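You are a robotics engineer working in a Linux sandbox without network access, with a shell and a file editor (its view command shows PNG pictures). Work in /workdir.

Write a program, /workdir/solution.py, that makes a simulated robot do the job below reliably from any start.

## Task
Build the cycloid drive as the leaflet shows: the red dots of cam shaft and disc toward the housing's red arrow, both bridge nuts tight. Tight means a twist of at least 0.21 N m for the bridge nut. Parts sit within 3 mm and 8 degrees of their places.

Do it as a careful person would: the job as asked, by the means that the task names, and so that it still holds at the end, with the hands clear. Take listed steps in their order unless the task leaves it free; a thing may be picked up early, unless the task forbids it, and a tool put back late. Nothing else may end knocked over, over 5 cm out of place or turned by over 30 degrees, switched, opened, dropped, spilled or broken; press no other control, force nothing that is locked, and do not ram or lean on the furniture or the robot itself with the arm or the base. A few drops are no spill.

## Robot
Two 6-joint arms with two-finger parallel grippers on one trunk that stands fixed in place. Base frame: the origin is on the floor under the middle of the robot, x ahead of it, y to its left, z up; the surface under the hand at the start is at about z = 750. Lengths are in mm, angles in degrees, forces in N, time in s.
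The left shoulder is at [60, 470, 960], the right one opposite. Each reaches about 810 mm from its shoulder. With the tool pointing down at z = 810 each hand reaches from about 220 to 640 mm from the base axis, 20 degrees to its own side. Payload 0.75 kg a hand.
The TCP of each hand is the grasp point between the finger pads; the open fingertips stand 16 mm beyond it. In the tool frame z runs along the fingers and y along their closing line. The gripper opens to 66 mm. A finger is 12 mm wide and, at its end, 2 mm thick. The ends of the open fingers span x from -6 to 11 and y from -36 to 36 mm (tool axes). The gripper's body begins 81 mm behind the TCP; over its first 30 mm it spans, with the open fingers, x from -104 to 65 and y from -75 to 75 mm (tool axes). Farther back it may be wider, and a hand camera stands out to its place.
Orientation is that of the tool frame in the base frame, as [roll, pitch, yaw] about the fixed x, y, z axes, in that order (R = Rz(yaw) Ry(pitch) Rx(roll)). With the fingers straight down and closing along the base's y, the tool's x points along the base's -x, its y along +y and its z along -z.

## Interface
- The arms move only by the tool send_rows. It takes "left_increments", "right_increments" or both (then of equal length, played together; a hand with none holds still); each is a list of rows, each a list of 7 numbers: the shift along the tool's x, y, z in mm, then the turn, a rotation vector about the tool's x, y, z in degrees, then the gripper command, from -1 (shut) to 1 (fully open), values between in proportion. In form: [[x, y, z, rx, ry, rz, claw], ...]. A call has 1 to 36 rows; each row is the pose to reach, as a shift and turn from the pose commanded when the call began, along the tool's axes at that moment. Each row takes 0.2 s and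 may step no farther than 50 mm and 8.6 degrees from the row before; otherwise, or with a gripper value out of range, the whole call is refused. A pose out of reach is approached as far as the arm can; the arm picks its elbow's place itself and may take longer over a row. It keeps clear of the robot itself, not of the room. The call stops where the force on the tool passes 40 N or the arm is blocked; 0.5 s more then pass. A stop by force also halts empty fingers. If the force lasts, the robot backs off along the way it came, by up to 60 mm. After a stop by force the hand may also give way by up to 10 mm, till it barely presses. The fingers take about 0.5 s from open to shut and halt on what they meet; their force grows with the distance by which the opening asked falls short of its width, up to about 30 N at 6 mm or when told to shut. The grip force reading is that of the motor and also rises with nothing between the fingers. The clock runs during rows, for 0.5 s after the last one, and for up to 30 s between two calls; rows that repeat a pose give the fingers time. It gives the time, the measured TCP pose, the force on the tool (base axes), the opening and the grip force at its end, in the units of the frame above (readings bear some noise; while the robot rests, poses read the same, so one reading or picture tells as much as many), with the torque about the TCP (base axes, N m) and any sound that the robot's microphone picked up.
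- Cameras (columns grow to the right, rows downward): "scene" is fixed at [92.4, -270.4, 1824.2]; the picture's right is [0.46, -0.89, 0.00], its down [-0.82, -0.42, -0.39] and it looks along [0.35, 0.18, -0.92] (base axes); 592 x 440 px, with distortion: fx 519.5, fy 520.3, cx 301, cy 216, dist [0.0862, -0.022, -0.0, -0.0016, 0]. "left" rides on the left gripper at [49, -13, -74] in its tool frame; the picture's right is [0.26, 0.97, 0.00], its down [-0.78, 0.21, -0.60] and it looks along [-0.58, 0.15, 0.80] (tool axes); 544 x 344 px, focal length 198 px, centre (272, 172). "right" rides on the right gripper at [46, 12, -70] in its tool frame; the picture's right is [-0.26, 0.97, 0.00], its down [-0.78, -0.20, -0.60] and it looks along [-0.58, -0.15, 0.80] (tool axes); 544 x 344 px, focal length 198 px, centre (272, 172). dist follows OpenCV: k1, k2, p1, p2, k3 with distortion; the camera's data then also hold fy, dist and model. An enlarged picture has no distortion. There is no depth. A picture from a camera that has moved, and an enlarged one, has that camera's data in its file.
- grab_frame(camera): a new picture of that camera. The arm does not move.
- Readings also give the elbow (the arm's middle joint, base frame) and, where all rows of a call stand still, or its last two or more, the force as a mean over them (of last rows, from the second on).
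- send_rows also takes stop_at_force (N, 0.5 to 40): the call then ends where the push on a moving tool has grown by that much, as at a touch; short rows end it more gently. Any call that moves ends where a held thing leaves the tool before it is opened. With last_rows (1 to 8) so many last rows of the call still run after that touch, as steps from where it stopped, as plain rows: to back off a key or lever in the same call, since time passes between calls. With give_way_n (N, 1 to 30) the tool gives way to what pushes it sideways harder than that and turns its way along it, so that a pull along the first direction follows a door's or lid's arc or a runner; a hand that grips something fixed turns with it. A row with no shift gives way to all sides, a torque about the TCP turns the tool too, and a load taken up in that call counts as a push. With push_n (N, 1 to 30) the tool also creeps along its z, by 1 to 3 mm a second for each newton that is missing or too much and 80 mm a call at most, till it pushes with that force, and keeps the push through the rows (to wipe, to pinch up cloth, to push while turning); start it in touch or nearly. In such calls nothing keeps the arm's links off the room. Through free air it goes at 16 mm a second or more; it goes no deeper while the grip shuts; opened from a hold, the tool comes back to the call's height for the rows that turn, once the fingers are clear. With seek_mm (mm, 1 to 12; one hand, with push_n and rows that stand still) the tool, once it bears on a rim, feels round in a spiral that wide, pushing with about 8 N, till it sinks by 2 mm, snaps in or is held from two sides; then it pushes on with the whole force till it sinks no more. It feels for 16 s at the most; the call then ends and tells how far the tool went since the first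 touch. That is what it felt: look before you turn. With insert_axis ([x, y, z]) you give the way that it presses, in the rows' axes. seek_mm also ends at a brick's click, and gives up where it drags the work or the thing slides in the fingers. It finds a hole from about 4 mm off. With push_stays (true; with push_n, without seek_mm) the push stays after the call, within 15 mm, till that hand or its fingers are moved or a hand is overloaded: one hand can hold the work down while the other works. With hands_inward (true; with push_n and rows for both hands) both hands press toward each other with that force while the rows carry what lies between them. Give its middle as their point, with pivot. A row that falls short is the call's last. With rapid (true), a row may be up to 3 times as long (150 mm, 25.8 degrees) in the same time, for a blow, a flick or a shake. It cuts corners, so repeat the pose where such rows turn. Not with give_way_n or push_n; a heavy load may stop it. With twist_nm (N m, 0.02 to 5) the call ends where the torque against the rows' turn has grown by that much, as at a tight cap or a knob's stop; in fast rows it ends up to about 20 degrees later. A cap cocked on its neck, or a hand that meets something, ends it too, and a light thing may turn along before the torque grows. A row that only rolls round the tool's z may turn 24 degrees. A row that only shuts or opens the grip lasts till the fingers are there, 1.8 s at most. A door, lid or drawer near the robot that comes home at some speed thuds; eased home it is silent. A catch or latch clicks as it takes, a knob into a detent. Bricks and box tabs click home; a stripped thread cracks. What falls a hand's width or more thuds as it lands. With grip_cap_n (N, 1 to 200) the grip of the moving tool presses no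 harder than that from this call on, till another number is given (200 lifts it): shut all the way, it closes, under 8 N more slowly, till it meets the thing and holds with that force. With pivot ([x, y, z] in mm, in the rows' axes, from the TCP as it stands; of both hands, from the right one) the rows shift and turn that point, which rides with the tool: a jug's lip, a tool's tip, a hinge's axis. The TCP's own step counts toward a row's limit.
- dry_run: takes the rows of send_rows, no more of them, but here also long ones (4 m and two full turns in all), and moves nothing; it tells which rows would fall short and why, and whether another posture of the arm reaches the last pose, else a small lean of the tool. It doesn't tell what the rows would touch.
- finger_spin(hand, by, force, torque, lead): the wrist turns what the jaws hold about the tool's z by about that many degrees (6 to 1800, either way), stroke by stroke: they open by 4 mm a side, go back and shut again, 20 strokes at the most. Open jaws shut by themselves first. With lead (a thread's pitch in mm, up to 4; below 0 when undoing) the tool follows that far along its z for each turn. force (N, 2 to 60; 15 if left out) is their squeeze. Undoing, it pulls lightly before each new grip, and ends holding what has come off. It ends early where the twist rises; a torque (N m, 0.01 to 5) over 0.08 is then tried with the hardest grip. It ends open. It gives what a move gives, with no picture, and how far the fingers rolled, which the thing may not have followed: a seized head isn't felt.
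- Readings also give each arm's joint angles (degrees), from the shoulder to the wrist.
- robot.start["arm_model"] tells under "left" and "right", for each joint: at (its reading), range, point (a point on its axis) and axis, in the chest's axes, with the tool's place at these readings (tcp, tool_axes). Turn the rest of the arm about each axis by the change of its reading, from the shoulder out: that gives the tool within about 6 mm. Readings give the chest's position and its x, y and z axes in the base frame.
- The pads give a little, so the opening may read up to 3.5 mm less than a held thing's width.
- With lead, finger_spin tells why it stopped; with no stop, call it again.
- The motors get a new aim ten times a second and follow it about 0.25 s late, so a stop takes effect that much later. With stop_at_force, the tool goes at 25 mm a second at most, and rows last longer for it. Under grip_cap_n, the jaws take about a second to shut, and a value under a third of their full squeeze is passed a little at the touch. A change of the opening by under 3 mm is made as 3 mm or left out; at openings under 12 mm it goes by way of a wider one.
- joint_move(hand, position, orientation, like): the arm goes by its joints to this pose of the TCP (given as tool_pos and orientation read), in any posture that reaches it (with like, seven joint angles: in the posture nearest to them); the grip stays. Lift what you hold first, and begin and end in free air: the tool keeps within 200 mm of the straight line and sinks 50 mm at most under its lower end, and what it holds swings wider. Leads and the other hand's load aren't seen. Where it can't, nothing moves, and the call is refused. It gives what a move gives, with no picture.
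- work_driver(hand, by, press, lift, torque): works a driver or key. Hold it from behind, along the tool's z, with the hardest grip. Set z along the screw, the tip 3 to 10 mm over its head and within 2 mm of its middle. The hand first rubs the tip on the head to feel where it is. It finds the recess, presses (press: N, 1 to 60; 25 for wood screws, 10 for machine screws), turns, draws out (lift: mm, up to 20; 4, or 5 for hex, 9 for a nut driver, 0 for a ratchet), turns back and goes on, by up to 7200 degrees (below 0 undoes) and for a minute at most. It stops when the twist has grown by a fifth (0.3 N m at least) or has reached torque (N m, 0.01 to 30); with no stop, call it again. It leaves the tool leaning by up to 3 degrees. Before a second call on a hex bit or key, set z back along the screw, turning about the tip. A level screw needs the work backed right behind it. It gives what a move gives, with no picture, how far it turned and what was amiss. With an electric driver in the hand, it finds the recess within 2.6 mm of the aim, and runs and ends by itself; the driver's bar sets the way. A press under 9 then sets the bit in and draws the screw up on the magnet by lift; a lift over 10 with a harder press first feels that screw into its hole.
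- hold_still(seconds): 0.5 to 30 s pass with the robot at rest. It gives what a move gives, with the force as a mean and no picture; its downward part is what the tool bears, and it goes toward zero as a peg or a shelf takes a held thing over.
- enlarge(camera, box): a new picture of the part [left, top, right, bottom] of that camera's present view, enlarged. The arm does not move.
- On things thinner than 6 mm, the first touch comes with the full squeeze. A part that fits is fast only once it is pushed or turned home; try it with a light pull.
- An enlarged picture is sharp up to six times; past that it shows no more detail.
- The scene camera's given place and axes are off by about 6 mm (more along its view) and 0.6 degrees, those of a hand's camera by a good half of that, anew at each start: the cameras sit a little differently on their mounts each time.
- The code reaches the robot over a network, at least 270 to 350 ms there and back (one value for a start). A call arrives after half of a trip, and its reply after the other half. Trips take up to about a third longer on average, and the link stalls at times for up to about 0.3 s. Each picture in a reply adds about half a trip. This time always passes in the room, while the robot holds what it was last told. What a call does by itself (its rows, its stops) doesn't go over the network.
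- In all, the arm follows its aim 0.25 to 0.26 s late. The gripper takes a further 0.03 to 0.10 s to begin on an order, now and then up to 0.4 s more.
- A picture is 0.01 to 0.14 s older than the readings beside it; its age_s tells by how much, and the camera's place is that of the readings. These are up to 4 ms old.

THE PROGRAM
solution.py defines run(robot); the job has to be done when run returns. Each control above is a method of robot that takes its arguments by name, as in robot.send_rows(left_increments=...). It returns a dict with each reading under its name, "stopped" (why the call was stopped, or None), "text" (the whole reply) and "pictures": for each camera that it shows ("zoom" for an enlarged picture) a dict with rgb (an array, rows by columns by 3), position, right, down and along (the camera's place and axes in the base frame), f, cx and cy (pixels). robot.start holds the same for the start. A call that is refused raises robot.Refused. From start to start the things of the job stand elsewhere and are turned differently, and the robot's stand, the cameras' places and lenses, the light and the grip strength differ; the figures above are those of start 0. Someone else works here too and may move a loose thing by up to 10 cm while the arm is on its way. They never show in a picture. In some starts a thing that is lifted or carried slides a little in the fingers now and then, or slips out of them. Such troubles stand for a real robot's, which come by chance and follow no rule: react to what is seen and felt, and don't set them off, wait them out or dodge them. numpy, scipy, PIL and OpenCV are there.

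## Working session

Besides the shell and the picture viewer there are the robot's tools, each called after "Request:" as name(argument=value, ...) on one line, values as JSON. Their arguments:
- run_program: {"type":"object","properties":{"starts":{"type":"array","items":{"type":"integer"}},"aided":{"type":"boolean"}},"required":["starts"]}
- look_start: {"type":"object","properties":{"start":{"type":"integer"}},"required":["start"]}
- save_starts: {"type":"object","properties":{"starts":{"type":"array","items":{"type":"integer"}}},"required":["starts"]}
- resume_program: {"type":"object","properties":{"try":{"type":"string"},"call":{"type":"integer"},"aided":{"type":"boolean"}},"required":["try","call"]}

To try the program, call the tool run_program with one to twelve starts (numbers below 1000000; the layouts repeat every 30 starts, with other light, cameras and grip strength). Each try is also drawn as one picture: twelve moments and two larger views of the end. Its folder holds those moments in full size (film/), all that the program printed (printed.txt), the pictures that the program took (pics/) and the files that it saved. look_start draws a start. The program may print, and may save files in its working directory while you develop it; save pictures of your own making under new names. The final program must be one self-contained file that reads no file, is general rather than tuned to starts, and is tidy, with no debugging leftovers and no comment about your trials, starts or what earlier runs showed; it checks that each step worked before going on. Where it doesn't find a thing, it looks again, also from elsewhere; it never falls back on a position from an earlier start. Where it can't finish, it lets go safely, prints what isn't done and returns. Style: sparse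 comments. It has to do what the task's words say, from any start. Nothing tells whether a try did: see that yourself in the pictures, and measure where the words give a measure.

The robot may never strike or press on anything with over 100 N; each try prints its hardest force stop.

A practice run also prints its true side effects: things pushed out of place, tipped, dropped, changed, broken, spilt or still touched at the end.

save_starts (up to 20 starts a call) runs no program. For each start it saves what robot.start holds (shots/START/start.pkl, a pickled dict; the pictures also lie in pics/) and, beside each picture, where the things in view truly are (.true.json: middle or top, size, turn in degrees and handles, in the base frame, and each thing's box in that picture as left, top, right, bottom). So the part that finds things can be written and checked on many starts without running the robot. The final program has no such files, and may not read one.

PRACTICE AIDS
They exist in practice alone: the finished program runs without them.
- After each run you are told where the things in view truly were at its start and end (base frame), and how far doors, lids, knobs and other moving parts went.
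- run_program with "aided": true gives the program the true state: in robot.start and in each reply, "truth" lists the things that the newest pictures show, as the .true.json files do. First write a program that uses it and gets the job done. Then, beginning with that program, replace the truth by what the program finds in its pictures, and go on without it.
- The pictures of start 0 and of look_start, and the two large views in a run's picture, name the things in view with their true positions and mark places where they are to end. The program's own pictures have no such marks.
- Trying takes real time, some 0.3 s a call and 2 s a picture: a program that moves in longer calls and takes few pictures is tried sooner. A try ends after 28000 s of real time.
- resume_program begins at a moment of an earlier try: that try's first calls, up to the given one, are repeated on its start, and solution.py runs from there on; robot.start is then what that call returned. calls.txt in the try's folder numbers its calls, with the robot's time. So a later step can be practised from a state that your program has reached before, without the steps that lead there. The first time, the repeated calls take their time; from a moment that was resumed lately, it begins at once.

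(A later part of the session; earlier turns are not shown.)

```bash
cd /workdir && ls && wc -l src/*.py && cat build.py && cat ed.py && cat r.sh tr.sh
```

```text
__pycache__
an1.py
an2.py
an3.py
an4.py
build.py
c1.py
c2.py
c3.py
cal.pkl
cal8.pkl
cal9.pkl
d9.py
dev.py
e1.py
e2.py
e2a.txt
e2b.txt
e3.py
e4.py
e5.py
e6.py
e7.py
ed.py
es.py
f.sh
f1.py
f2.pkl
f2.py
f3.py
f4.py
g1.py
g10.py
g11.py
g12.py
g13.py
g14.py
g2.py
g3.py
g4.py
g5.py
g6.py
g7.py
g8.py
g9.py
inhand.pkl
kin.py
lib.py
m1.py
m2.py
m3.py
m4.py
mats30.pkl
metro.py
mo.py
montage.py
off.py
pics
r.sh
runs
sh1.py
shots
solution.py
src
src_bak1
src_bak2
src_bak3
src_bak4
src_bak5
src_bak6
st1.py
st2.py
start0
t1.py
t10.py
t11.py
t12.py
t13.py
t14.py
t15.py
t2.py
t3.py
t4.py
t5.py
t6.py
t7.py
t8.py
t9.py
top.py
top.txt
tr.sh
trace.py
v
v1.py
v2.py
v3.py
why.py
   200 src/10_geometry.py
   208 src/20_parts.py
   207 src/30_view.py
   296 src/40_arm.py
    89 src/45_survey.py
   266 src/48_find.py
   124 src/50_room.py
   261 src/60_bench.py
   216 src/70_plan.py
   549 src/80_job.py
    20 src/90_run.py
  2436 total
import glob,sys
s=''.join(open(f).read() for f in sorted(glob.glob('/workdir/src/*.py')))
open('/workdir/lib.py','w').write(s)
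if sys.argv[1:]!=['-']:
    open('/workdir/solution.py','w').write(s+''.join(open(f).read() for f in sys.argv[1:]))
def sub(path,old,new,count=1):
    s=open(path).read(); assert s.count(old)>=1,(path,old); assert count==0 or s.count(old)==count,(path,old,s.count(old)); open(path,'w').write(s.replace(old,new))
def between(path,start,end,new):
    s=open(path).read(); i=s.index(start); j=s.index(end,i+1) if end else len(s); open(path,'w').write(s[:i]+new+s[j:])
G,K,V,A,S,F,R,B,P,J,N=('/workdir/src/'+n+'.py' for n in '10_geometry 20_parts 30_view 40_arm 45_survey 48_find 50_room 60_bench 70_plan 80_job 90_run'.split())
#!/bin/bash
# r.sh run startpattern maxlines : compact recovery trace
awk -v p="$2" '$0~p{f=1} f' runs/$1/trace.txt | grep "FORCED\|study\|any_grip\| grip \(left\|right\)\|shove\|tumble\|set_down\|DONE\|collect.*(\|raised\|confirm False\|STOPPED\|  seat \|take_off" | grep -v "STOPPED.*left the tool\|raised Stopped('dropped" | sed 's/output flange/FL/; s/bridge plate/BR/; s/lobed disc/DI/; s/ d \[.*//; s/ F\[.*\] op/ op/; s/collect cpu [0-9]* //; s/  */ /g' | awk '{k=$0; sub(/^ *[0-9]+ #[0-9]+/,"",k); if(k!=last) print; last=k}' | cut -c1-${4:-120} | head -${3:-40}
#!/bin/bash
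# tr.sh run from to
grep -v "jog\|see sight\|STATE\|line_up\|  held\|descend\|inspect True\|see locate\|  twist [0-9] \|best_stop" runs/$1/trace.txt | awk -v a=$2 -v b=$3 '$1>=a && $1<=b' | cut -c1-${4:-170}
```

```bash
cd /workdir && cat src/10_geometry.py src/20_parts.py src/30_view.py
```

```text
"""Assembles the cycloid drive with two soft arms and their hand cameras.

Lengths are in mm, angles in radians. A pose is a 4 x 4 matrix. A part's frame has its origin in
the middle of its foot, z up its axis and x toward its red mark.
"""
import collections
import contextlib
import copy
import functools
import itertools

import cv2
import numpy as np
from scipy.optimize import least_squares
from scipy.spatial import ConvexHull
from scipy.spatial.transform import Rotation

DEG = np.pi / 180
X, Y, Z = np.eye(3)


# ---------------------------------------------------------------- geometry

def unit(v):
    return v / (np.linalg.norm(v, axis=-1, keepdims=True) + 1e-12)


def norm(v):
    return float(np.linalg.norm(v))


def wrap(angle, period=2 * np.pi):
    return (angle + period / 2) % period - period / 2


def heading(v):
    return float(np.arctan2(v[1], v[0]))


def polar(radius, angle, z=0.0):
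    return np.stack(np.broadcast_arrays(radius * np.cos(angle), radius * np.sin(angle), z), -1)


def shift(v):
    pose = np.eye(4)
    pose[:3, 3] = v
    return pose


def turn(vector):
    pose = np.eye(4)
    pose[:3, :3] = cv2.Rodrigues(np.asarray(vector, float))[0]
    return pose


def turn_of(pose):
    return Rotation.from_matrix(pose[:3, :3]).as_rotvec()


def inverse(pose):
    out = np.eye(4)
    out[:3, :3] = pose[:3, :3].T
    out[:3, 3] = -pose[:3, :3].T @ pose[:3, 3]
    return out


def carry(pose, points):
    return np.asarray(points, float) @ pose[:3, :3].T + pose[:3, 3]


def nudge(pose, step):
    """Shifts by step[:3] and turns by step[3:] about the pose's origin, along the outer axes."""
    out = turn(step[3:]) @ pose
    out[:3, 3] = pose[:3, 3] + step[:3]
    return out


def gap(pose, other):
    """The nudge that takes pose to other."""
    return np.r_[other[:3, 3] - pose[:3, 3], turn_of(other @ inverse(pose))]


def lean(pose):
    return float(np.arccos(np.clip(pose[2, 2], -1, 1)))


def lies(pose):
    return bool(abs(pose[2, 2]) < 0.7)


def yaw_of(pose):
    return float(np.arctan2(pose[1, 0] - pose[0, 1], pose[0, 0] + pose[1, 1]))


def standing(position, yaw=0.0):
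    return shift(position) @ turn(Z * yaw)


def upright(pose, z):
    return standing([*pose[:2, 3], z], yaw_of(pose))


class Solid:
    """A convex body, as the planes that bound it."""

    def __init__(self, corners):
        self.corners = np.asarray(corners, float)
        self.planes = np.unique(ConvexHull(self.corners).equations.round(5), axis=0)
        self.middle = (self.corners.min(0) + self.corners.max(0)) / 2
        self.radius = np.linalg.norm(self.corners - self.middle, axis=1).max()

    def distance(self, points):
        return (points @ self.planes[:, :3].T + self.planes[:, 3]).max(-1)

    def hides(self, points, eye, margin):
        ray = eye - points
        along = np.clip(((self.middle - points) * ray).sum(1) / (ray * ray).sum(1), 0, 1)
        off = np.linalg.norm(points + along[:, None] * ray - self.middle, axis=1)
        near = off < self.radius + abs(margin)
        if near.any():
            start = points[near] @ self.planes[:, :3].T + self.planes[:, 3] - margin
            slope = ray[near] @ self.planes[:, :3].T
            slope[np.abs(slope) < 1e-9] = 1e-9
            cut = -start / slope
            enter = np.where(slope < 0, cut, 0).max(1)
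            leave = np.where(slope > 0, cut, 1).min(1)
            near[near] = np.maximum(enter, 0) < np.minimum(leave, 1)
        return near


def block(low, high):
    return Solid(list(itertools.product(*zip(low, high))))


class Shape:
    """The edges that a thing shows and the solids that it is made of."""

    def __init__(self, step=1.5):
        self.step = step
        self.points = np.zeros((0, 3))
        self.tangents = np.zeros((0, 3))
        self.rods = []
        self.solids = []

    def edge(self, points, tangents):
        self.points = np.r_[self.points, points]
        self.tangents = np.r_[self.tangents, np.broadcast_to(unit(tangents), points.shape)]
        return self

    def spread(self, length):
        count = max(2, int(length / self.step + 0.37))
        return (np.arange(count) + 0.5) / count

    def line(self, a, b):
        a, b = np.asarray(a, float), np.asarray(b, float)
        return self.edge(a + self.spread(norm(b - a))[:, None] * (b - a), b - a)

    def polygon(self, corners):
        for a, b in zip(corners, np.roll(corners, -1, 0)):
            self.line(a, b)
        return self

    def circle(self, radius, z, at=(0, 0)):
        angle = self.spread(2 * np.pi * radius) * 2 * np.pi
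        return self.edge(polar(radius, angle, z) + [at[0], at[1], 0], polar(1, angle + np.pi / 2))

    def rod(self, radius, low, high, at=(0, 0), chamfers=(0, 0), rims=(True, True)):
        rings = []
        for z, way, chamfer, rim in zip((low, high), (1, -1), chamfers, rims):
            for r, h in sorted({(radius - chamfer, z), (radius, z + way * chamfer)}):
                rings.append(polar(r, np.arange(24) * np.pi / 12, h) + [at[0], at[1], 0])
                if rim:
                    self.circle(r, h, at)
        self.rods.append((radius, low + chamfers[0], high - chamfers[1], np.array([at[0], at[1], 0.0])))
        self.solids.append(Solid(np.concatenate(rings)))
        return self

    def slab(self, x, y, low, high):
        self.solids.append(block((-x, -y, low), (x, y, high)))
        return self.polygon(np.array([(x, y, high), (-x, y, high), (-x, -y, high), (x, -y, high)]))

    def hides(self, points, eye, margin):
        hidden = np.zeros(len(points), bool)
        for solid in self.solids:
            hidden |= solid.hides(points, eye, margin)
        return hidden

    def outline(self, eye):
        """The edge points that face the eye, and their tangents."""
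        points, tangents = [self.points], [self.tangents]
        for radius, low, high, at in self.rods:
            way = eye - at
            half = np.arccos(min(1.0, radius / (np.hypot(way[0], way[1]) + 1e-9)))
            z = low + self.spread(high - low) * (high - low)
            for side in (half, -half):
                points.append(polar(radius, heading(way) + side, z) + at)
                tangents.append(np.tile(Z, (len(z), 1)))
        points, tangents = np.concatenate(points), np.concatenate(tangents)
        front = ~self.hides(points, eye, -0.15)
        return points[front], tangents[front]


# ---------------------------------------------------------------- parts

TABLE = 750.0
MAT_SIDE, MAT_HEIGHT, RAILS = 240.0, 8.0, 7.0
PLATE = 25.8
RING = polar(45.0, np.arange(9) * 40 * DEG)
DRIVE_PINS = polar(29.1, (22.5 + 90 * np.arange(4)) * DEG)
POSTS = np.array([(0, 68.0, 0), (0, -68.0, 0)])
ECCENTRIC = 3.0
CAM_FOOT, CAM_TOP, SHAFT_TOP = 7.8, 27.6, 55.7
BRIDGE_LEVEL, NUT_LEVEL, STUD = 26.3, 36.3, 45.35


class Kind:
    """What all parts of one sort share.

    period: the turn about z after which it looks the same, 0 for any.
    width, level: the width between the fingers, and the height at which their tips hold it.
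    slant: a tilt of the hand that is still fine for fitting it.
    marks: points that are red.
    detail: the most pixels to a mm at which its outline is smooth.
    least: the score from which close looks count as having seen it.
    """

    def __init__(self, name, shape, period=0.0, width=0.0, level=0.0, slant=10 * DEG, marks=(), stain=None,
                 rolls=False, reversible=False, detail=30.0, least=0.6):
        self.name, self.shape, self.period = name, shape, period
        self.width, self.level, self.slant = width, level, slant
        self.marks = np.array(marks, float).reshape(-1, 3)
        self.stain, self.detail, self.least = stain, detail, least
        self.rolls, self.reversible = rolls, reversible
        self.corners = np.concatenate([solid.corners for solid in shape.solids])
        self.height = self.corners[:, 2].max()
        self.radius = np.linalg.norm(self.corners[:, :2], axis=1).max()
        self.middle = Z * self.height / 2
        self.span = 2 * np.linalg.norm(self.corners - self.middle, axis=1).max()
        self.flip = shift(2 * self.middle) @ turn(X * np.pi)

    def resting(self, axes):
        """The pose with these axes in which it rests over the origin."""
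        pose = axes @ shift(-self.middle)
        return shift(-Z * carry(pose, self.corners)[:, 2].min()) @ pose


def housing_shape():
    shape = Shape(2.0).slab(64, 82, 12, PLATE)
    shape.solids.append(block((-66, -85, 0), (66, 85, 12)))
    shape.circle(5.17, PLATE)
    for hole in RING:
        shape.circle(6.17, PLATE, hole)
    for post in POSTS:
        shape.rod(7.5, PLATE, PLATE + BRIDGE_LEVEL, post, rims=(False, True))
        shape.rod(3.0, PLATE + BRIDGE_LEVEL, PLATE + STUD, post, chamfers=(0, 1.05), rims=(False, True))
    return shape.polygon(np.array([(53.55, 0, 0), (63, 6, 0), (63, -6, 0)]) + Z * (PLATE + 0.25))


def shaft_shape():
    shape = Shape(1.2).rod(5, 0, CAM_FOOT, chamfers=(1.2, 0), rims=(True, False))
    shape.rod(9, CAM_FOOT, CAM_TOP, (ECCENTRIC, 0), chamfers=(0, 1.15)).circle(2.3, CAM_TOP + 0.1, (7.95, 0))
    shape.rod(5, CAM_TOP, SHAFT_TOP, chamfers=(0, 1.2), rims=(False, True))
    bar = Shape(0.6).polygon(np.array([(0, 1, 0), (3.7, 1, 0), (3.7, -1, 0), (0, -1, 0)]) + Z * (SHAFT_TOP + 0.1))
    return shape.edge(bar.points, bar.tangents)


def disc_shape():
    t = np.arange(150) * 2 * np.pi / 150
    tangent = unit(polar(45, t + np.pi / 2) - polar(9 * ECCENTRIC, 9 * t + np.pi / 2))
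    profile = polar(45, t) - polar(ECCENTRIC, 9 * t) - 6.65 * np.cross(tangent, Z)
    shape = Shape(2.0).edge(profile + Z * 8.1, tangent).rod(19.4, 8.1, 20, rims=(False, True))
    shape.solids.append(Solid([p + Z * z for p in profile[::3] for z in (0, 8.1)]))
    for hole in DRIVE_PINS:
        shape.circle(6.65, 8.1, hole).circle(6.65, 0, hole)
    shape.edge(profile, tangent).circle(15.4, 0)
    return shape.circle(15.4, 20).circle(3.35, 8.2, (29.5, -2.65)).circle(5.25, 8.2, (29.5, -2.65))


def flange_shape():
    shape = Shape(2.0).rod(36, 17.3, 22.3).rod(14, 22.3, 42.5, rims=(False, True))
    shape.solids += flange_pins().solids
    return shape.circle(5.43, 42.5).circle(5.43, 17.3)


def flange_pins():
    shape = Shape(0.7)
    for pin in DRIVE_PINS:
        shape.rod(3.0, 0, 17.3, pin, chamfers=(0.8, 0), rims=(False, False))
    return shape


def bridge_shape():
    shape = Shape(2.0).slab(22.6, 80, 0, 10).circle(14.7, 10)
    for post in POSTS:
        shape.circle(3.6, 10, post)
    return shape


def nut_shape():
    return Shape(1.5).rod(15.05, 4.7, 15).rod(7.5, 0, 4.7).circle(3.05, 15).circle(3.05, 0)


def mat_shape():
    return Shape(6.0).slab(MAT_SIDE / 2, MAT_SIDE / 2, 0, MAT_HEIGHT)


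HOUSING = Kind("housing", housing_shape(), 2 * np.pi, marks=[(60, 0, PLATE + 0.3)])
MAT = Kind("mat", mat_shape(), np.pi / 2)
STAND = Kind("stand", Shape(1.5).rod(15, 0, 6).circle(6, 6), stain="dark")
PIN = Kind("ring pin", Shape(1.2).rod(6, 0, 26, chamfers=(1.2, 1.2)), 0, 12, 15, 24 * DEG,
           rolls=True, reversible=True, least=0.5)
SHAFT = Kind("cam shaft", shaft_shape(), 2 * np.pi, 10, 41, 20 * DEG,
             [(7.95, 0, CAM_TOP + 0.2), (2, 0, SHAFT_TOP + 0.2)], "dark", rolls=True, least=0.42)
BUSH = Kind("bush", Shape(1.5).rod(15, 0, 19.2).circle(9.45, 19.2).circle(9.45, 0), 0, 30, 9, 14 * DEG,
            stain="warm", rolls=True, reversible=True)
DISC = Kind("lobed disc", disc_shape(), 2 * np.pi, 38.8, 13, marks=[(29.5, -2.65, 8.3)], stain="warm")
FLANGE = Kind("output flange", flange_shape(), np.pi / 2, 28, 29)
BRIDGE = Kind("bridge plate", bridge_shape(), np.pi, 45.2, 3, 3.5 * DEG, stain="blue")
SHAFT_END = Kind("shaft end", Shape(0.6).circle(5.43, 0).rod(5, 0, 2.7, chamfers=(0, 1.2), rims=(False, True)))
NUT = Kind("bridge nut", nut_shape(), 0, 30.5, 7, 4 * DEG, stain="warm", rolls=True, detail=1.6)


class Thing:
    """A part, with its pose and the covariance of a nudge from that pose.

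    A held one has its pose in the tool's frame, a width between the fingers, and an origin that it was taken from.
    """

    def __init__(self, kind, pose, place=3.0, angle=3 * DEG):
        self.kind, self.shape, self.pose = kind, kind.shape, pose
        self.width, self.origin = kind.width, None
        self.doubt(place, angle)

    def doubt(self, place, angle):
        self.spread = np.diag(np.r_[np.ones(3) * place, np.ones(3) * angle] ** 2)

    def turn_by(self, vector):
        self.pose = shift(self.middle) @ turn(vector) @ shift(-self.middle) @ self.pose

    def learn(self, firmness, pull):
        self.spread = np.linalg.inv(np.linalg.inv(self.spread) + firmness)
        self.pose = nudge(self.pose, self.spread @ pull)

    @property
    def middle(self):
        return carry(self.pose, self.kind.middle)

    @property
    def corners(self):
        return carry(self.pose, self.kind.corners)

    @property
    def body(self):
        return self.shape, self.pose


# ---------------------------------------------------------------- the hand

TIP = 16.0
PAD_X = 3.3
PAD = np.array([PAD_X, 0, TIP - 2])
FINGER_SECTIONS = [(TIP, -1.7, 8.3, 0.0, 1.7), (-15, -12.3, 14.8, 3.15, 14.9), (-33, -18, 27, 5, 24),
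                   (-50, -18, 30, 5, 26), (-81, -18, 20, 5, 26)]


def finger_corners(section, side, opening):
    z, back, front, inner, outer = section
    return np.array([(x, side * (opening / 2 + y), z)
                     for x, y in ((back, inner), (front, inner), (front, outer), (back, outer))])


def finger_solids(opening):
    shape = Shape()
    for side in (1, -1):
        rings = [finger_corners(section, side, opening) for section in FINGER_SECTIONS]
        shape.solids += [Solid(np.concatenate(part)) for part in (rings[:2], rings[1:3], rings[2:])]
    return shape


def finger_edges(opening):
    shape = Shape(1.0)
    for side in (1, -1):
        tip, root = (finger_corners(section, side, opening) for section in FINGER_SECTIONS[:2])
        shape.line(tip[0], tip[1]).line(tip[0], root[0]).line(tip[2], root[2])
    return shape


def finger_points(opening):
    points = []
    for side in (1, -1):
        rings = np.array([finger_corners(section, side, opening) for section in FINGER_SECTIONS])
        rings = np.concatenate([rings, (rings + np.roll(rings, 1, 1)) / 2], 1)
        for low, high, count in zip(rings, rings[1:], (6, 2, 2, 2)):
            points += [low + (high - low) * k / count for k in range(count)]
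    return np.concatenate(points)


def lattice(xs, ys, zs):
    return np.array(list(itertools.product(xs, ys, zs)), float)


BODY_POINTS = np.concatenate([
    lattice((-25, 0, 25), np.linspace(-75, 75, 7), (-81, -110)),
    lattice((40, 68), (-28, 0, 28), (-68, -95)),
    lattice((-104, -80, -55), (-32, 0, 32), (-85,)),
    lattice((-120,), (-32, 0, 32), (-105, -130, -155)),
    lattice((-35, 0, 35), (-35, 0, 35), (-140, -170, -200, -230)),
])


# ---------------------------------------------------------------- pictures

def sample(image, uv):
    uv = np.ascontiguousarray(uv, np.float32)
    flat = uv.reshape(-1, 2)
    padded = np.zeros(((len(flat) // 256 + 1) * 256, 2), np.float32)
    padded[:len(flat)] = flat
    out = cv2.remap(image, padded.reshape(-1, 256, 2), None, cv2.INTER_LINEAR)
    return out.reshape((len(padded),) + image.shape[2:])[:len(flat)].reshape(uv.shape[:-1] + image.shape[2:])


class Image:
    def __init__(self, rgb):
        self.rgb = rgb


@functools.lru_cache(maxsize=8)
def reduced(image, factor):
    return Image(cv2.resize(image.rgb.astype(np.float32), None, fx=factor, fy=factor, interpolation=cv2.INTER_AREA))


@functools.lru_cache(maxsize=10)
def edge_maps(image):
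    """The squared gradient as size and doubled direction, its noise level, and the clear directions."""
    smooth = cv2.GaussianBlur(np.sqrt(image.rgb.astype(np.float32) + 4), (0, 0), 1.0)
    gx = cv2.Scharr(smooth, cv2.CV_32F, 1, 0, scale=1 / 32)
    gy = cv2.Scharr(smooth, cv2.CV_32F, 0, 1, scale=1 / 32)
    ones = np.ones((1, 3), np.float32)
    xx, yy, xy = (cv2.transform(a * b, ones) for a, b in ((gx, gx), (gy, gy), (gx, gy)))
    field = cv2.merge([xx + yy, xx - yy, 2 * xy])
    grain = float(np.median(field[::3, ::3, 0])) + 2e-4
    return field, grain, field[..., 1:] / (field[..., :1] + 6 * grain)


def doubled(normals):
    return np.stack([normals[..., 0] ** 2 - normals[..., 1] ** 2, 2 * normals[..., 0] * normals[..., 1]], -1)


class View:
    """A picture, the camera's pose, and the bodies before the lens in the camera's frame."""

    def __init__(self, image, focal, centre, pose, screens=(), arm=None):
        self.image, self.rgb, self.size = image, image.rgb, np.array(image.rgb.shape[1::-1])
        self.focal, self.centre, self.pose, self.screens = focal, np.asarray(centre, float), pose, list(screens)
        self.arm, self.joints = arm, arm and arm.joints

    @property
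    def eye(self):
        return self.pose[:3, 3]

    def seen_from(self, pose):
        other = copy.copy(self)
        other.pose = pose
        return other

    def coarse(self, point, scale):
        """The same view with about so many pixels to a mm at that point."""
        k = 2 ** (-max(0, round(2 * np.log2(self.scale(point) / scale))) / 2)
        if k == 1:
            return self
        return View(reduced(self.image, k), self.focal * k, (self.centre + 0.5) * k - 0.5, self.pose, self.screens)

    def local(self, points):
        return (points - self.eye) @ self.pose[:3, :3]

    def project(self, points):
        local = self.local(points)
        return self.focal * local[..., :2] / np.maximum(local[..., 2:], 1) + self.centre

    def rays(self, uv):
        flat = (np.asarray(uv, float) - self.centre) / self.focal
        return np.concatenate([flat, np.ones(flat.shape[:-1] + (1,))], -1) @ self.pose[:3, :3].T

    def on_level(self, uv, z):
        rays = self.rays(uv)
        return self.eye + rays * ((z - self.eye[2]) / np.minimum(rays[..., 2:], -1e-3))

    def scale(self, point):
        return self.focal / max(self.local(point)[2], 1)

    def shows(self, points, others=(), border=3):
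        uv = self.project(points)
        seen = ((uv > border) & (uv < self.size - 1 - border)).all(1) & (self.local(points)[:, 2] > 20)
        bodies = [(shape, self.pose @ pose, 0.8) for shape, pose in self.screens]
        for shape, pose, margin in bodies + [(shape, pose, 0.3) for shape, pose in others]:
            if seen.any():
                back = inverse(pose)
                seen[seen] = ~shape.hides(carry(back, points[seen]), carry(back, self.eye), margin)
        return seen

    def place(self, outline, pose):
        """An outline's points in the room, and their normals in the picture."""
        points, tangents = carry(pose, outline[0]), outline[1] @ pose[:3, :3].T
        along = self.project(points + 0.1 * tangents) - self.project(points)
        return points, unit(along[:, ::-1] * [1, -1])

    def contour(self, shape, pose, others=()):
        """The part of the outline that is in sight, and its share of the whole."""
        points, normals = self.place(shape.outline(carry(inverse(pose), self.eye)), pose)
        seen = self.shows(points, others)
        return points[seen], normals[seen], float(seen.mean())

    def scan(self, points, normals, offsets):
        """How well the picture's edges agree with a contour, for each of these shifts of it."""
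        local = self.local(points).astype(np.float32)
        moves = (offsets @ self.pose[:3, :3]).astype(np.float32)
        x, y, z = (moves[:, k, None] + local[:, k] for k in range(3))
        zoom = np.float32(self.focal) / np.maximum(z, 1)
        u, v = x * zoom + np.float32(self.centre[0]), y * zoom + np.float32(self.centre[1])
        flow = cv2.remap(edge_maps(self.image)[2], u, v, cv2.INTER_LINEAR)
        return flow.reshape(len(moves), -1) @ doubled(normals).astype(np.float32).ravel() / len(points)

    def edges(self, uv, normals, span):
        """How far along each normal the picture has an edge, and how clear that edge is."""
        steps = np.arange(-np.ceil(span) - 1, np.ceil(span) + 1.1, 0.5)
        field, grain, _ = edge_maps(self.image)
        field = sample(field, uv[:, None] + steps[:, None] * normals[:, None])
        across = (field[..., 1:] * doubled(normals)[:, None]).sum(-1)
        size = np.sqrt(np.maximum(field[..., 0] + across, 0) / 2)
        clear = np.maximum(across, 0) / (field[..., 0] + 12 * grain)
        peak = (size[:, 2:-2] >= size[:, 1:-3]) & (size[:, 2:-2] >= size[:, 3:-1])
        merit = peak * clear[:, 2:-2] * size[:, 2:-2] ** 0.4 * np.exp(-0.7 * (steps[2:-2] / span) ** 2)
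        row, best = np.arange(len(uv)), merit.argmax(1) + 2
        before, at, after = size[row, best - 2], size[row, best], size[row, best + 2]
        fine = np.clip(0.5 * (before - after) / np.minimum(before - 2 * at + after, -1e-9), -0.7, 0.7)
        return steps[best] + fine, clear[row, best] * (merit.max(1) > 0)

    def slopes(self, points, normals, origin):
        """How each edge point moves along its normal with a nudge about origin."""
        local = self.local(points)
        inner = np.c_[normals, -(normals * local[:, :2]).sum(1) / local[:, 2]] * self.focal / local[:, 2:]
        outer = inner @ self.pose[:3, :3].T
        return np.c_[outer, np.cross(points - origin, outer)]

    def likely(self, kind, points):
        """Whether the picture around each point has the edges and the colour for such a part."""
        def share(sign, window):
            size = max(3, int(window * self.scale(points.mean(0))))
            return sample(cv2.blur(sign.astype(np.float32), (size, size)), self.project(points))

        r, g, b = cv2.split(self.rgb.astype(np.float32))
        good = share(np.linalg.norm(edge_maps(self.image)[2], axis=2) > 0.6, min(kind.span, 60)) > 0.12
        if kind.stain == "dark":
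            around = cv2.medianBlur(g.astype(np.uint8), int(35 * self.scale(points.mean(0))) * 2 + 1)
            good &= share(g < 0.7 * around, 18) > 0.35
        elif kind.stain:
            good &= share(r > 1.5 * b + 4 if kind.stain == "warm" else b > 1.45 * r + 4, kind.radius * 1.5) > 0.25
        return good

    def redness(self, points, others=()):
        """For the points in sight, whether each is red."""
        r, g, b = sample(self.rgb.astype(np.float32), self.project(points[self.shows(points, others)])).T
        return (r > 1.6 * g + 5) & (g < 1.35 * b + 10)


# ---------------------------------------------------------------- fitting shapes to pictures

class Fit:
    """A shape's pose in one view, how firmly the view fixes it, and how well the edges agree."""

    def __init__(self, view, shape, pose, prior, firmness, others=(), spans=(1.6, 0.9, 0.5, 0.3)):
        self.view, self.pose, self.score, self.share = view, pose, 0.0, 0.0
        self.firmness, self.pull = np.zeros((6, 6)), np.zeros(6)
        for span in spans:
            points, normals, self.share = view.contour(shape, self.pose, others)
            if len(points) < 12:
                self.score = 0.0
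                return
            span = max(2.0, span * view.scale(points.mean(0)))
            offsets, clear = view.edges(view.project(points), normals, span)
            slopes = view.slopes(points, normals, self.pose[:3, 3])
            back, step = firmness @ gap(self.pose, prior), np.zeros(6)
            for soft in (1.0, 0.6, 0.4, 0.3):
                weight = clear / (1 + ((offsets - slopes @ step) / (soft * span)) ** 2)
                self.firmness = slopes.T @ (slopes * weight[:, None])
                step = np.linalg.solve(self.firmness + firmness, slopes.T @ (weight * offsets) + back)
            misses = offsets - slopes @ step
            self.pull = slopes.T @ (weight * misses)
            self.pose = nudge(self.pose, step)
            self.score = float((np.sqrt(clear) * np.exp(-0.5 * (misses / (0.5 * span)) ** 2)).mean())

    def softened(self, slack):
        """Firmness and pull, given that the camera's own pose is known only so well."""
        ease = np.linalg.inv(np.eye(6) + self.firmness * slack ** 2)
        firmness = ease @ self.firmness
        return (firmness + firmness.T) / 2, ease @ self.pull


def grid(reach, step, axes=(X, Y)):
    line = np.arange(-round(reach / step), round(reach / step) + 1) * step
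    a, b = (v.ravel() for v in np.meshgrid(line, line))
    return a[:, None] * axes[0] + b[:, None] * axes[1]


def match(view, shape, poses, offsets, step, others=(), keep=3):
    """The best of these poses, each moved by its best offset."""
    found = []
    for pose in poses:
        small = view.coarse(pose[:3, 3], 1.8 / step)
        points, normals, share = small.contour(shape, pose, others)
        if len(points) >= 12:
            thin = slice(None, None, len(points) // 120 + 1)
            scores = small.scan(points[thin], normals[thin], offsets)
            found.append((float(scores.max()) * min(1.0, 2 * share), shift(offsets[scores.argmax()]) @ pose))
    return sorted(found, key=lambda item: -item[0])[:keep]
```

```bash
cd /workdir && cat src/40_arm.py src/45_survey.py
```

```text
# ---------------------------------------------------------------- the arms

UPPER_ARM, FOREARM, HAND = 305.94, 300.0, 199.8
LOWEST = np.array([-150, -50, 20, -150, 8, -168]) * DEG
HIGHEST = np.array([150, 79, 150, 150, 118, 168]) * DEG
FULL_OPENING = 66.0

# A joint stops short of its aim by its play, which grows with the load, and droops under the load.
PLAY = np.array([0.12, 0.17, 0.17, 0.13, 0.17, 0.13]) * DEG
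PLAY_PER_LOAD = np.array([0, 0.08, 0.08, 0, 0, 0]) * DEG
DROOP_PER_LOAD = np.array([0, 0.14, 0.14, 0.5, 0.35, 0]) * DEG
SMALL_STEP = np.array([0.05, 0.05, 0.05, 0.2, 0.2, 0.2]) * DEG
SHOULDER = np.eye(6)[1]

# An arm's errors: the joints' offsets, their bending per N m, and a nudge of the camera's mount.
ARM_USUAL = np.r_[np.array([0, 0.15, -0.6, 0, 0, 0, 0, 0, 0.15, 0.27, 0.17, 0]) * DEG, np.zeros(6)]
ARM_DOUBT = np.r_[np.array([1, 0.7, 0.7, 2.5, 1.7, 3.5, 0, 0.05, 0.08, 0.1, 0.1, 0]) * DEG, [4] * 3, [0.7 * DEG] * 3]


def about(axis, angle):
    c, s = np.cos(angle), np.sin(angle)
    i, j = (axis + 1) % 3, (axis + 2) % 3
    out = np.zeros(np.shape(angle) + (3, 3))
    out[..., axis, axis] = 1
    out[..., i, i], out[..., i, j], out[..., j, i], out[..., j, j] = c, -s, s, c
    return out


def compose(rotation, position):
    pose = np.zeros(np.broadcast_shapes(rotation.shape[:-2], np.shape(position)[:-1]) + (4, 4))
    pose[..., :3, :3], pose[..., :3, 3], pose[..., 3, 3] = rotation, position, 1
    return pose


def pointing_down(yaw, tilt):
    """Tool axes that lean toward yaw by tilt, with the camera on the lower side."""
    return about(2, yaw) @ about(1, np.pi - tilt)


class Linkage:
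    """The kinematics of one arm."""

    def __init__(self, shoulder):
        self.shoulder = np.array(shoulder, float)

    def chain(self, joints):
        """The joints' points and axes, and the tool's pose."""
        base = about(2, joints[..., 0])
        upper = base @ about(1, joints[..., 1])
        fore = upper @ about(1, joints[..., 2])
        rolled = fore @ about(2, joints[..., 3])
        tool = rolled @ about(1, joints[..., 4]) @ about(2, joints[..., 5])
        elbow = self.shoulder + UPPER_ARM * upper[..., 2]
        wrist = elbow + FOREARM * fore[..., 2]
        shoulder = np.broadcast_to(self.shoulder, wrist.shape)
        points = np.stack([shoulder, shoulder, elbow, wrist, wrist, wrist], -2)
        axes = np.stack([base[..., 2], base[..., 1], base[..., 1], fore[..., 2], rolled[..., 1], tool[..., 2]], -2)
        return points, axes, compose(tool, wrist + HAND * tool[..., 2])

    def pose(self, joints):
        return self.chain(joints)[2]

    def joints(self, pose):
        wrist = pose[..., :3, 3] - HAND * pose[..., :3, 2] - self.shoulder
        cosine = ((wrist ** 2).sum(-1) - UPPER_ARM ** 2 - FOREARM ** 2) / (2 * UPPER_ARM * FOREARM)
        bend = np.arccos(np.clip(cosine, -1, 1))
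        swing = np.arctan2(wrist[..., 1], wrist[..., 0])
        lift = (np.arctan2(np.hypot(wrist[..., 0], wrist[..., 1]), wrist[..., 2])
                - np.arctan2(FOREARM * np.sin(bend), UPPER_ARM + FOREARM * np.cos(bend)))
        m = np.swapaxes(about(2, swing) @ about(1, lift + bend), -1, -2) @ pose[..., :3, :3]
        return np.stack([swing, lift, bend, np.arctan2(m[..., 1, 2], m[..., 0, 2]),
                         np.arccos(np.clip(m[..., 2, 2], -1, 1)), np.arctan2(m[..., 2, 1], -m[..., 2, 0])], -1)

    def torques(self, joints):
        """What the arm's own weight puts on each joint, in N m."""
        points, axes, tool = self.chain(joints)
        elbow, wrist = points[..., 2, :], points[..., 3, :]
        masses = [(0.79, 0.3 * self.shoulder + 0.7 * elbow, 2), (0.73, (elbow + wrist) / 2, 3),
                  (0.9, wrist + 70 * tool[..., :3, 2] - 8 * tool[..., :3, 0], 6)]
        total = np.zeros(np.shape(joints))
        for mass, at, count in masses:
            lever = at[..., None, :] - points[..., :count, :]
            total[..., :count] += 0.0098 * mass * (axes[..., :count, 1] * lever[..., 0]
                                                   - axes[..., :count, 0] * lever[..., 1])
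        return total

    def slopes(self, joints, point):
        """How a nudge about that point, carried by the tool, follows from the joints."""
        points, axes, _ = self.chain(joints)
        return np.c_[np.cross(axes, point - points), axes].T


def lens_pose(picture):
    axes = np.array([picture[key] for key in ("right", "down", "along")], float).T
    return compose(Rotation.from_matrix(axes).as_matrix(), np.array(picture["position"], float))


class Stopped(Exception):
    """The robot ended a move early."""


class Arm:
    """One arm. Joints are as the motors read them; poses are where the hand truly is."""

    def __init__(self, robot, side):
        self.robot, self.side = robot, side
        self.sign = 1 if side == "left" else -1
        self.linkage = Linkage((60, 470 * self.sign, 960))
        self.read(robot.start)
        self.aim, self.ways, self.trim = self.joints, np.zeros(6), None
        self.claw = 1.0
        self.load, self.failures, self.barred = None, [], []
        wide = robot.start["pictures"][side]
        self.wide = View(Image(np.asarray(wide["rgb"])), wide["f"], (wide["cx"] - 0.5, wide["cy"] - 0.5), np.eye(4))
        self.given_mount = inverse(self.linkage.pose(self.joints)) @ lens_pose(wide)
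        self.errors = ARM_USUAL.copy()

    def read(self, reply):
        self.reply = reply
        axes = Rotation.from_euler("xyz", reply[self.side + "_orientation"], degrees=True).as_matrix()
        self.joints = self.linkage.joints(compose(axes, np.array(reply[self.side + "_tool_pos"], float)))
        self.opening, self.twist = float(reply[self.side + "_opening"]), -axes[:, 2] @ reply[self.side + "_ft_torque"]
        return reply

    def true_joints(self, joints, errors=None):
        errors = self.errors if errors is None else errors
        return joints + errors[:6] + errors[6:12] * self.linkage.torques(joints)

    def pose_at(self, joints):
        return self.linkage.pose(self.true_joints(joints))

    def joints_for(self, pose):
        joints = self.linkage.joints(pose)
        return 2 * joints - self.true_joints(joints)

    def leeway(self, joints):
        """How far the joints are from their limits, or, as a like angle, the hand from the arm's own foot."""
        reach = np.linalg.norm((self.linkage.pose(joints)[..., :3, 3] - self.linkage.shoulder)[..., :2], axis=-1)
        return np.minimum(np.minimum(joints - LOWEST, HIGHEST - joints).min(-1), (reach - 175) / UPPER_ARM)

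    @property
    def tool(self):
        return self.pose_at(self.joints)

    @property
    def mount(self):
        return nudge(self.given_mount, self.errors[12:])

    @property
    def aside(self):
        """How far along the closing line the camera has to look to see past the load."""
        return 5 * self.given_mount[1, 3] if self.load and self.load.kind.radius > 20 else 0.0

    def picture(self, points=None):
        """A view of the whole field, or enlarged so that it just holds these points."""
        if points is None:
            shot = self.robot.grab_frame(camera=self.side)["pictures"][self.side]
        else:
            uv, size = self.wide.seen_from(self.tool @ self.mount).project(points), self.wide.size
            box = size * np.clip(((uv.max(0) - uv.min(0)) / size).max(), 1 / 6, 1)
            corner = np.clip((uv.max(0) + uv.min(0) - box) / 2, 0, size - box)
            box = [int(round(v)) for v in (*corner, *(corner + box))]
            shot = self.robot.enlarge(camera=self.side, box=box)["pictures"]["zoom"]
        self.joints = self.linkage.joints(lens_pose(shot) @ inverse(self.given_mount))
        screens = [(finger_solids(self.opening), np.eye(4))] + ([self.load.body] if self.load else [])
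        return View(Image(np.asarray(shot["rgb"])), float(shot["f"]), (shot["cx"] - 0.5, shot["cy"] - 0.5),
                    self.tool @ self.mount, [(shape, inverse(self.mount) @ pose) for shape, pose in screens], self)

    def rows_for(self, path):
        steps = inverse(self.linkage.pose(self.aim)) @ self.linkage.pose(np.array(path))
        return np.c_[steps[:, :3, 3], Rotation.from_matrix(steps[:, :3, :3]).as_rotvec(degrees=True)]

    def order(self, rows):
        return {self.side + "_increments": np.c_[rows, np.full(len(rows), self.claw)].tolist()}

    def play(self, rows):
        return self.read(self.robot.send_rows(**self.order(rows)))["stopped"]

    def may_reach(self, pose):
        """Whether the robot lets the hand come that near to its body."""
        above, there = self.joints_for(np.array([shift(Z * 90) @ pose, shift([-4, 0, -3]) @ pose]))
        text = self.robot.dry_run(**self.order(self.rows_for([*np.linspace(self.aim, above, 9)[1:], there])))["text"]
        return not ("robot's body" in text and "last pose" in text)

    def send(self, path):
        """Plays a list of joint aims, one a row."""
        for first in range(0, len(path), 36):
            rows, self.aim = self.rows_for(path[first:first + 36]), path[first:first + 36][-1]
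            reason = self.play(rows)
            lag = gap(self.linkage.pose(self.joints), self.linkage.pose(self.aim))
            if reason or "out of reach" in self.reply["text"] or norm(lag[:3]) > 45 or norm(lag[3:]) > 9 * DEG:
                self.back_off()
                raise Stopped(reason or "a pose was out of reach")

    def stride(self, start, end, pace):
        """Joint aims from start to end, in steps no longer than pace mm."""
        poses = self.linkage.pose(start + np.linspace(0, 1, 9)[:, None] * (end - start))
        steps = np.array([gap(a, b) for a, b in zip(poses, poses[1:])])
        rows = 8 * max(np.linalg.norm(steps[:, :3], axis=1).max() / pace,
                       np.linalg.norm(steps[:, 3:], axis=1).max() / (min(8.0, pace / 2) * DEG))
        count = int(rows) + 1
        return list(start + (np.arange(1, count + 1) / count)[:, None] * (end - start))

    def lead(self, joints, ways):
        """The aim that brings the joints there when they move these ways."""
        torques = self.linkage.torques(joints)
        return joints + ways * (PLAY + PLAY_PER_LOAD * np.abs(torques)) - DROOP_PER_LOAD * torques

    def go(self, stations, pace=45.0, onward=False):
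        """Moves through these joint stations. Onward, it keeps the lead that the aim has now."""
        trim = self.aim - self.lead(self.joints, self.ways) if onward else 0.0
        path, last = [self.aim], self.joints
        for joints, step in zip(stations, np.broadcast_to(pace, len(stations))):
            ways = np.where(np.abs(joints - last) > 0.02 * DEG, np.sign(joints - last), self.ways)
            if (ways != self.ways).any():
                path += self.stride(path[-1], self.lead(last, ways) + trim, 45.0)
            path += self.stride(path[-1], self.lead(joints, ways) + trim, step)
            last, self.ways, self.trim = joints, ways, None
        self.send(path[1:] + path[-1:])

    def course(self, poses):
        """The aims for a row of closely spaced poses; joints that hardly move on the way get no lead."""
        joints = self.joints_for(poses)
        return self.lead(joints, np.clip(np.gradient(joints, axis=0) / (0.4 * DEG), -1, 1))

    def follow(self, aims):
        self.ways, self.trim = np.zeros(6), None
        self.send(self.stride(self.aim, aims[0], 45.0) + [*aims[1:], aims[-1]])

    def correction(self, pose, point):
        """The step of the shoulder and the wrist that takes a point of the tool to where that pose has it.

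        These follow small steps well; the other joints, and a shoulder that turns back, do not.
        """
        step, used, weights = np.zeros(6), [1, 3, 4, 5], np.array([1, 1, 1, 5, 5, 60])
        for _ in range(3):
            now = self.pose_at(self.joints + step)
            miss = np.r_[carry(pose, point) - carry(now, point), turn_of(pose @ inverse(now))]
            slopes = self.linkage.slopes(self.true_joints(self.joints + step), carry(now, point))[:, used]
            step[used] += np.linalg.lstsq(slopes * weights[:, None], miss * weights, rcond=None)[0]
        return np.maximum(step, np.where(SHOULDER, 0, -np.inf))

    def jog(self, step, pace=4.0):
        """Moves on by a small step. Joints that are to stay get an aim in the middle of their play."""
        trim = self.aim - self.lead(self.joints, self.ways)
        if self.trim is not None:
            trim[3:] = (self.trim + (trim - self.trim) * (self.ways != 0) / 2)[3:]
        self.ways, self.trim = np.clip(step / SMALL_STEP, -1, 1), trim
        start = self.lead(self.joints, self.ways) + trim
        self.send(self.stride(self.aim, start, 45.0) + self.stride(start, start + step, pace) + [start + step])

    def steer(self, pose, point):
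        self.jog(self.correction(pose, point))
        return carry(pose, point) - carry(self.tool, point)

    def line_up(self, pose, point):
        """Sets the wrist so that lowering the shoulder alone takes the point to where that pose has it."""
        goal = carry(pose, point)
        for _ in range(6):
            step, height = self.correction(pose, point), carry(self.tool, point)[2] - goal[2]
            if height < 8 and norm((carry(self.pose_at(self.joints + step * SHOULDER), point) - goal)[:2]) < 0.5:
                return
            step[1] *= 1 - 6 / height if height > 8 else 0
            self.jog(step)

    def sink(self, depth):
        self.jog(SHOULDER * depth / norm((self.tool[:3, 3] - self.linkage.shoulder)[:2]), 2.0)

    def unwind(self):
        self.send([np.r_[self.aim[:5], self.joints[5]]])

    def jump(self, joints):
        """Goes there by an order that doesn't build on the last aim."""
        self.ways, self.trim = np.zeros(6), None
        aim = self.lead(joints, self.ways)
        pose = self.linkage.pose(aim)
        angles = Rotation.from_matrix(pose[:3, :3]).as_euler("xyz", degrees=True)
        self.read(self.robot.joint_move(hand=self.side, position=pose[:3, 3].tolist(), orientation=angles.tolist(),
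                                        like=list(self.reply[self.side + "_joint angles"])))
        self.aim = aim

    def back_off(self):
        """Rises from wherever the last order has left the aim, and takes a known aim again."""
        if not self.load:
            self.set_opening(self.opening + 12)
        self.play(np.outer([0, 0, 10, 20, 30, 40, 40], np.r_[self.tool[2, :3], 0, 0, 0]))
        self.jump(np.clip(self.joints, LOWEST, HIGHEST))

    def set_opening(self, opening):
        self.claw = float(np.clip(2 * opening / FULL_OPENING - 1, -1, 1))

    def open_to(self, opening, rows=3):
        self.set_opening(opening)
        self.send([self.aim] * rows)


# ---------------------------------------------------------------- learning where the arms truly are

def loose(place, angle):
    """The firmness of a pose that is known to about so many mm and radians."""
    return np.diag(np.r_[np.ones(3) * place, np.ones(3) * angle] ** -2.0)


class Sighting:
    """What one view says about the pose of a fixed thing, or of the fingers, before the lens."""

    def __init__(self, fit, thing, slack):
        self.arm, self.joints, self.thing = fit.view.arm, fit.view.joints, thing
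        firmness, pull = fit.softened(np.repeat(slack, 3))
        values, vectors = np.linalg.eigh(firmness)
        root = np.sqrt(np.maximum(values, 1e-6))
        self.weights = root[:, None] * vectors.T @ np.kron(np.eye(2), fit.view.pose[:3, :3])
        self.bias = vectors.T @ pull / root
        self.seen = inverse(fit.view.pose) @ fit.pose


def adjust(sightings):
    """Sets the arms' errors and the places of the sighted things so that all sightings agree."""
    arms = list(dict.fromkeys(s.arm for s in sightings))
    things = list(dict.fromkeys(s.thing for s in sightings if s.thing))
    weights, bias, seen, joints = (np.array([getattr(s, name) for s in sightings])
                                   for name in ("weights", "bias", "seen", "joints"))
    owner = np.array([arms.index(s.arm) for s in sightings])
    target = np.array([things.index(s.thing) if s.thing else -1 for s in sightings])

    def unpack(x):
        errors = ARM_USUAL + x[:18 * len(arms)].reshape(-1, 18) * ARM_DOUBT
        moves = x[18 * len(arms):].reshape(-1, 3) * [30, 30, 0.1]
        return errors, [nudge(t.pose, np.r_[m[:2], 0, 0, 0, m[2]]) for t, m in zip(things, moves)]

    def misses(x):
        errors, poses = unpack(x)
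        local = np.array(poses + [np.eye(4)])[target]
        for k, arm in enumerate(arms):
            fixed = (owner == k) & (target >= 0)
            local[fixed] = np.linalg.solve(arm.linkage.pose(arm.true_joints(joints[fixed], errors[k])), local[fixed])
            local[owner == k] = inverse(nudge(arm.given_mount, errors[k, 12:])) @ local[owner == k]
        turns = Rotation.from_matrix(local[:, :3, :3] @ seen[:, :3, :3].transpose(0, 2, 1)).as_rotvec()
        return (weights @ np.c_[local[:, :3, 3] - seen[:, :3, 3], turns][..., None])[..., 0] - bias

    x = np.r_[np.concatenate([(arm.errors - ARM_USUAL) / (ARM_DOUBT + 1e-12) for arm in arms]), np.zeros(3 * len(things))]
    trust = np.ones((len(sightings), 1))
    for _ in range(5):
        now = misses(x)
        slopes = np.array([((misses(x + 1e-4 * e) - now) * trust).ravel() for e in np.eye(len(x))]).T * 1e4
        x -= np.linalg.solve(slopes.T @ slopes + np.eye(len(x)), slopes.T @ (now * trust).ravel() + x)
        trust = (1 + (misses(x) ** 2).sum(1, keepdims=True) / 25) ** -0.5
    errors, poses = unpack(x)
    for arm, row in zip(arms, errors):
        arm.errors = row
    for thing, pose in zip(things, poses):
        thing.pose = pose
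    return misses(x)


def search_fingers(view):
    arm = view.arm
    edges, prior = finger_edges(arm.opening), view.pose @ inverse(arm.mount)
    view.screens = []
    starts = [prior @ shift(unit(arm.mount[:3, 3]) * depth) for depth in range(-12, 13, 4)]
    found = match(view, edges, starts, grid(18, 0.8, view.pose[:3, :2].T), 0.8)
    fits = [Fit(view, edges, pose, prior, loose(5, 1.2 * DEG)) for _, pose in found]
    return max(fits, key=lambda fit: fit.score, default=None)


def ring_of_holes():
    shape = Shape(3.0).circle(5.17, PLATE)
    for hole in RING:
        shape.circle(6.17, PLATE, hole)
    return shape


def search_housing(view, point, reach):
    """The housing's fit in a view whose own pose may be far off."""
    ring, fits = ring_of_holes(), []
    starts = [standing([point[0], point[1], TABLE + dz], yaw) for yaw in np.arange(0, 40, 5) * DEG for dz in (-12, 12)]
    for _, pose in match(view, ring, starts, grid(reach, 3.0), 3.0, keep=2):
        pose = Fit(view, ring, pose, pose, loose(15, 5 * DEG), spans=(4, 2.5, 1.5)).pose
        for yaw in np.arange(9) * 40 * DEG:
            start = pose @ turn(Z * yaw)
            if view.redness(carry(start, HOUSING.marks)).any():
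                fits.append(Fit(view, HOUSING.shape, start, start, loose(15, 5 * DEG)))
    return max(fits, key=lambda fit: fit.score, default=None)
```

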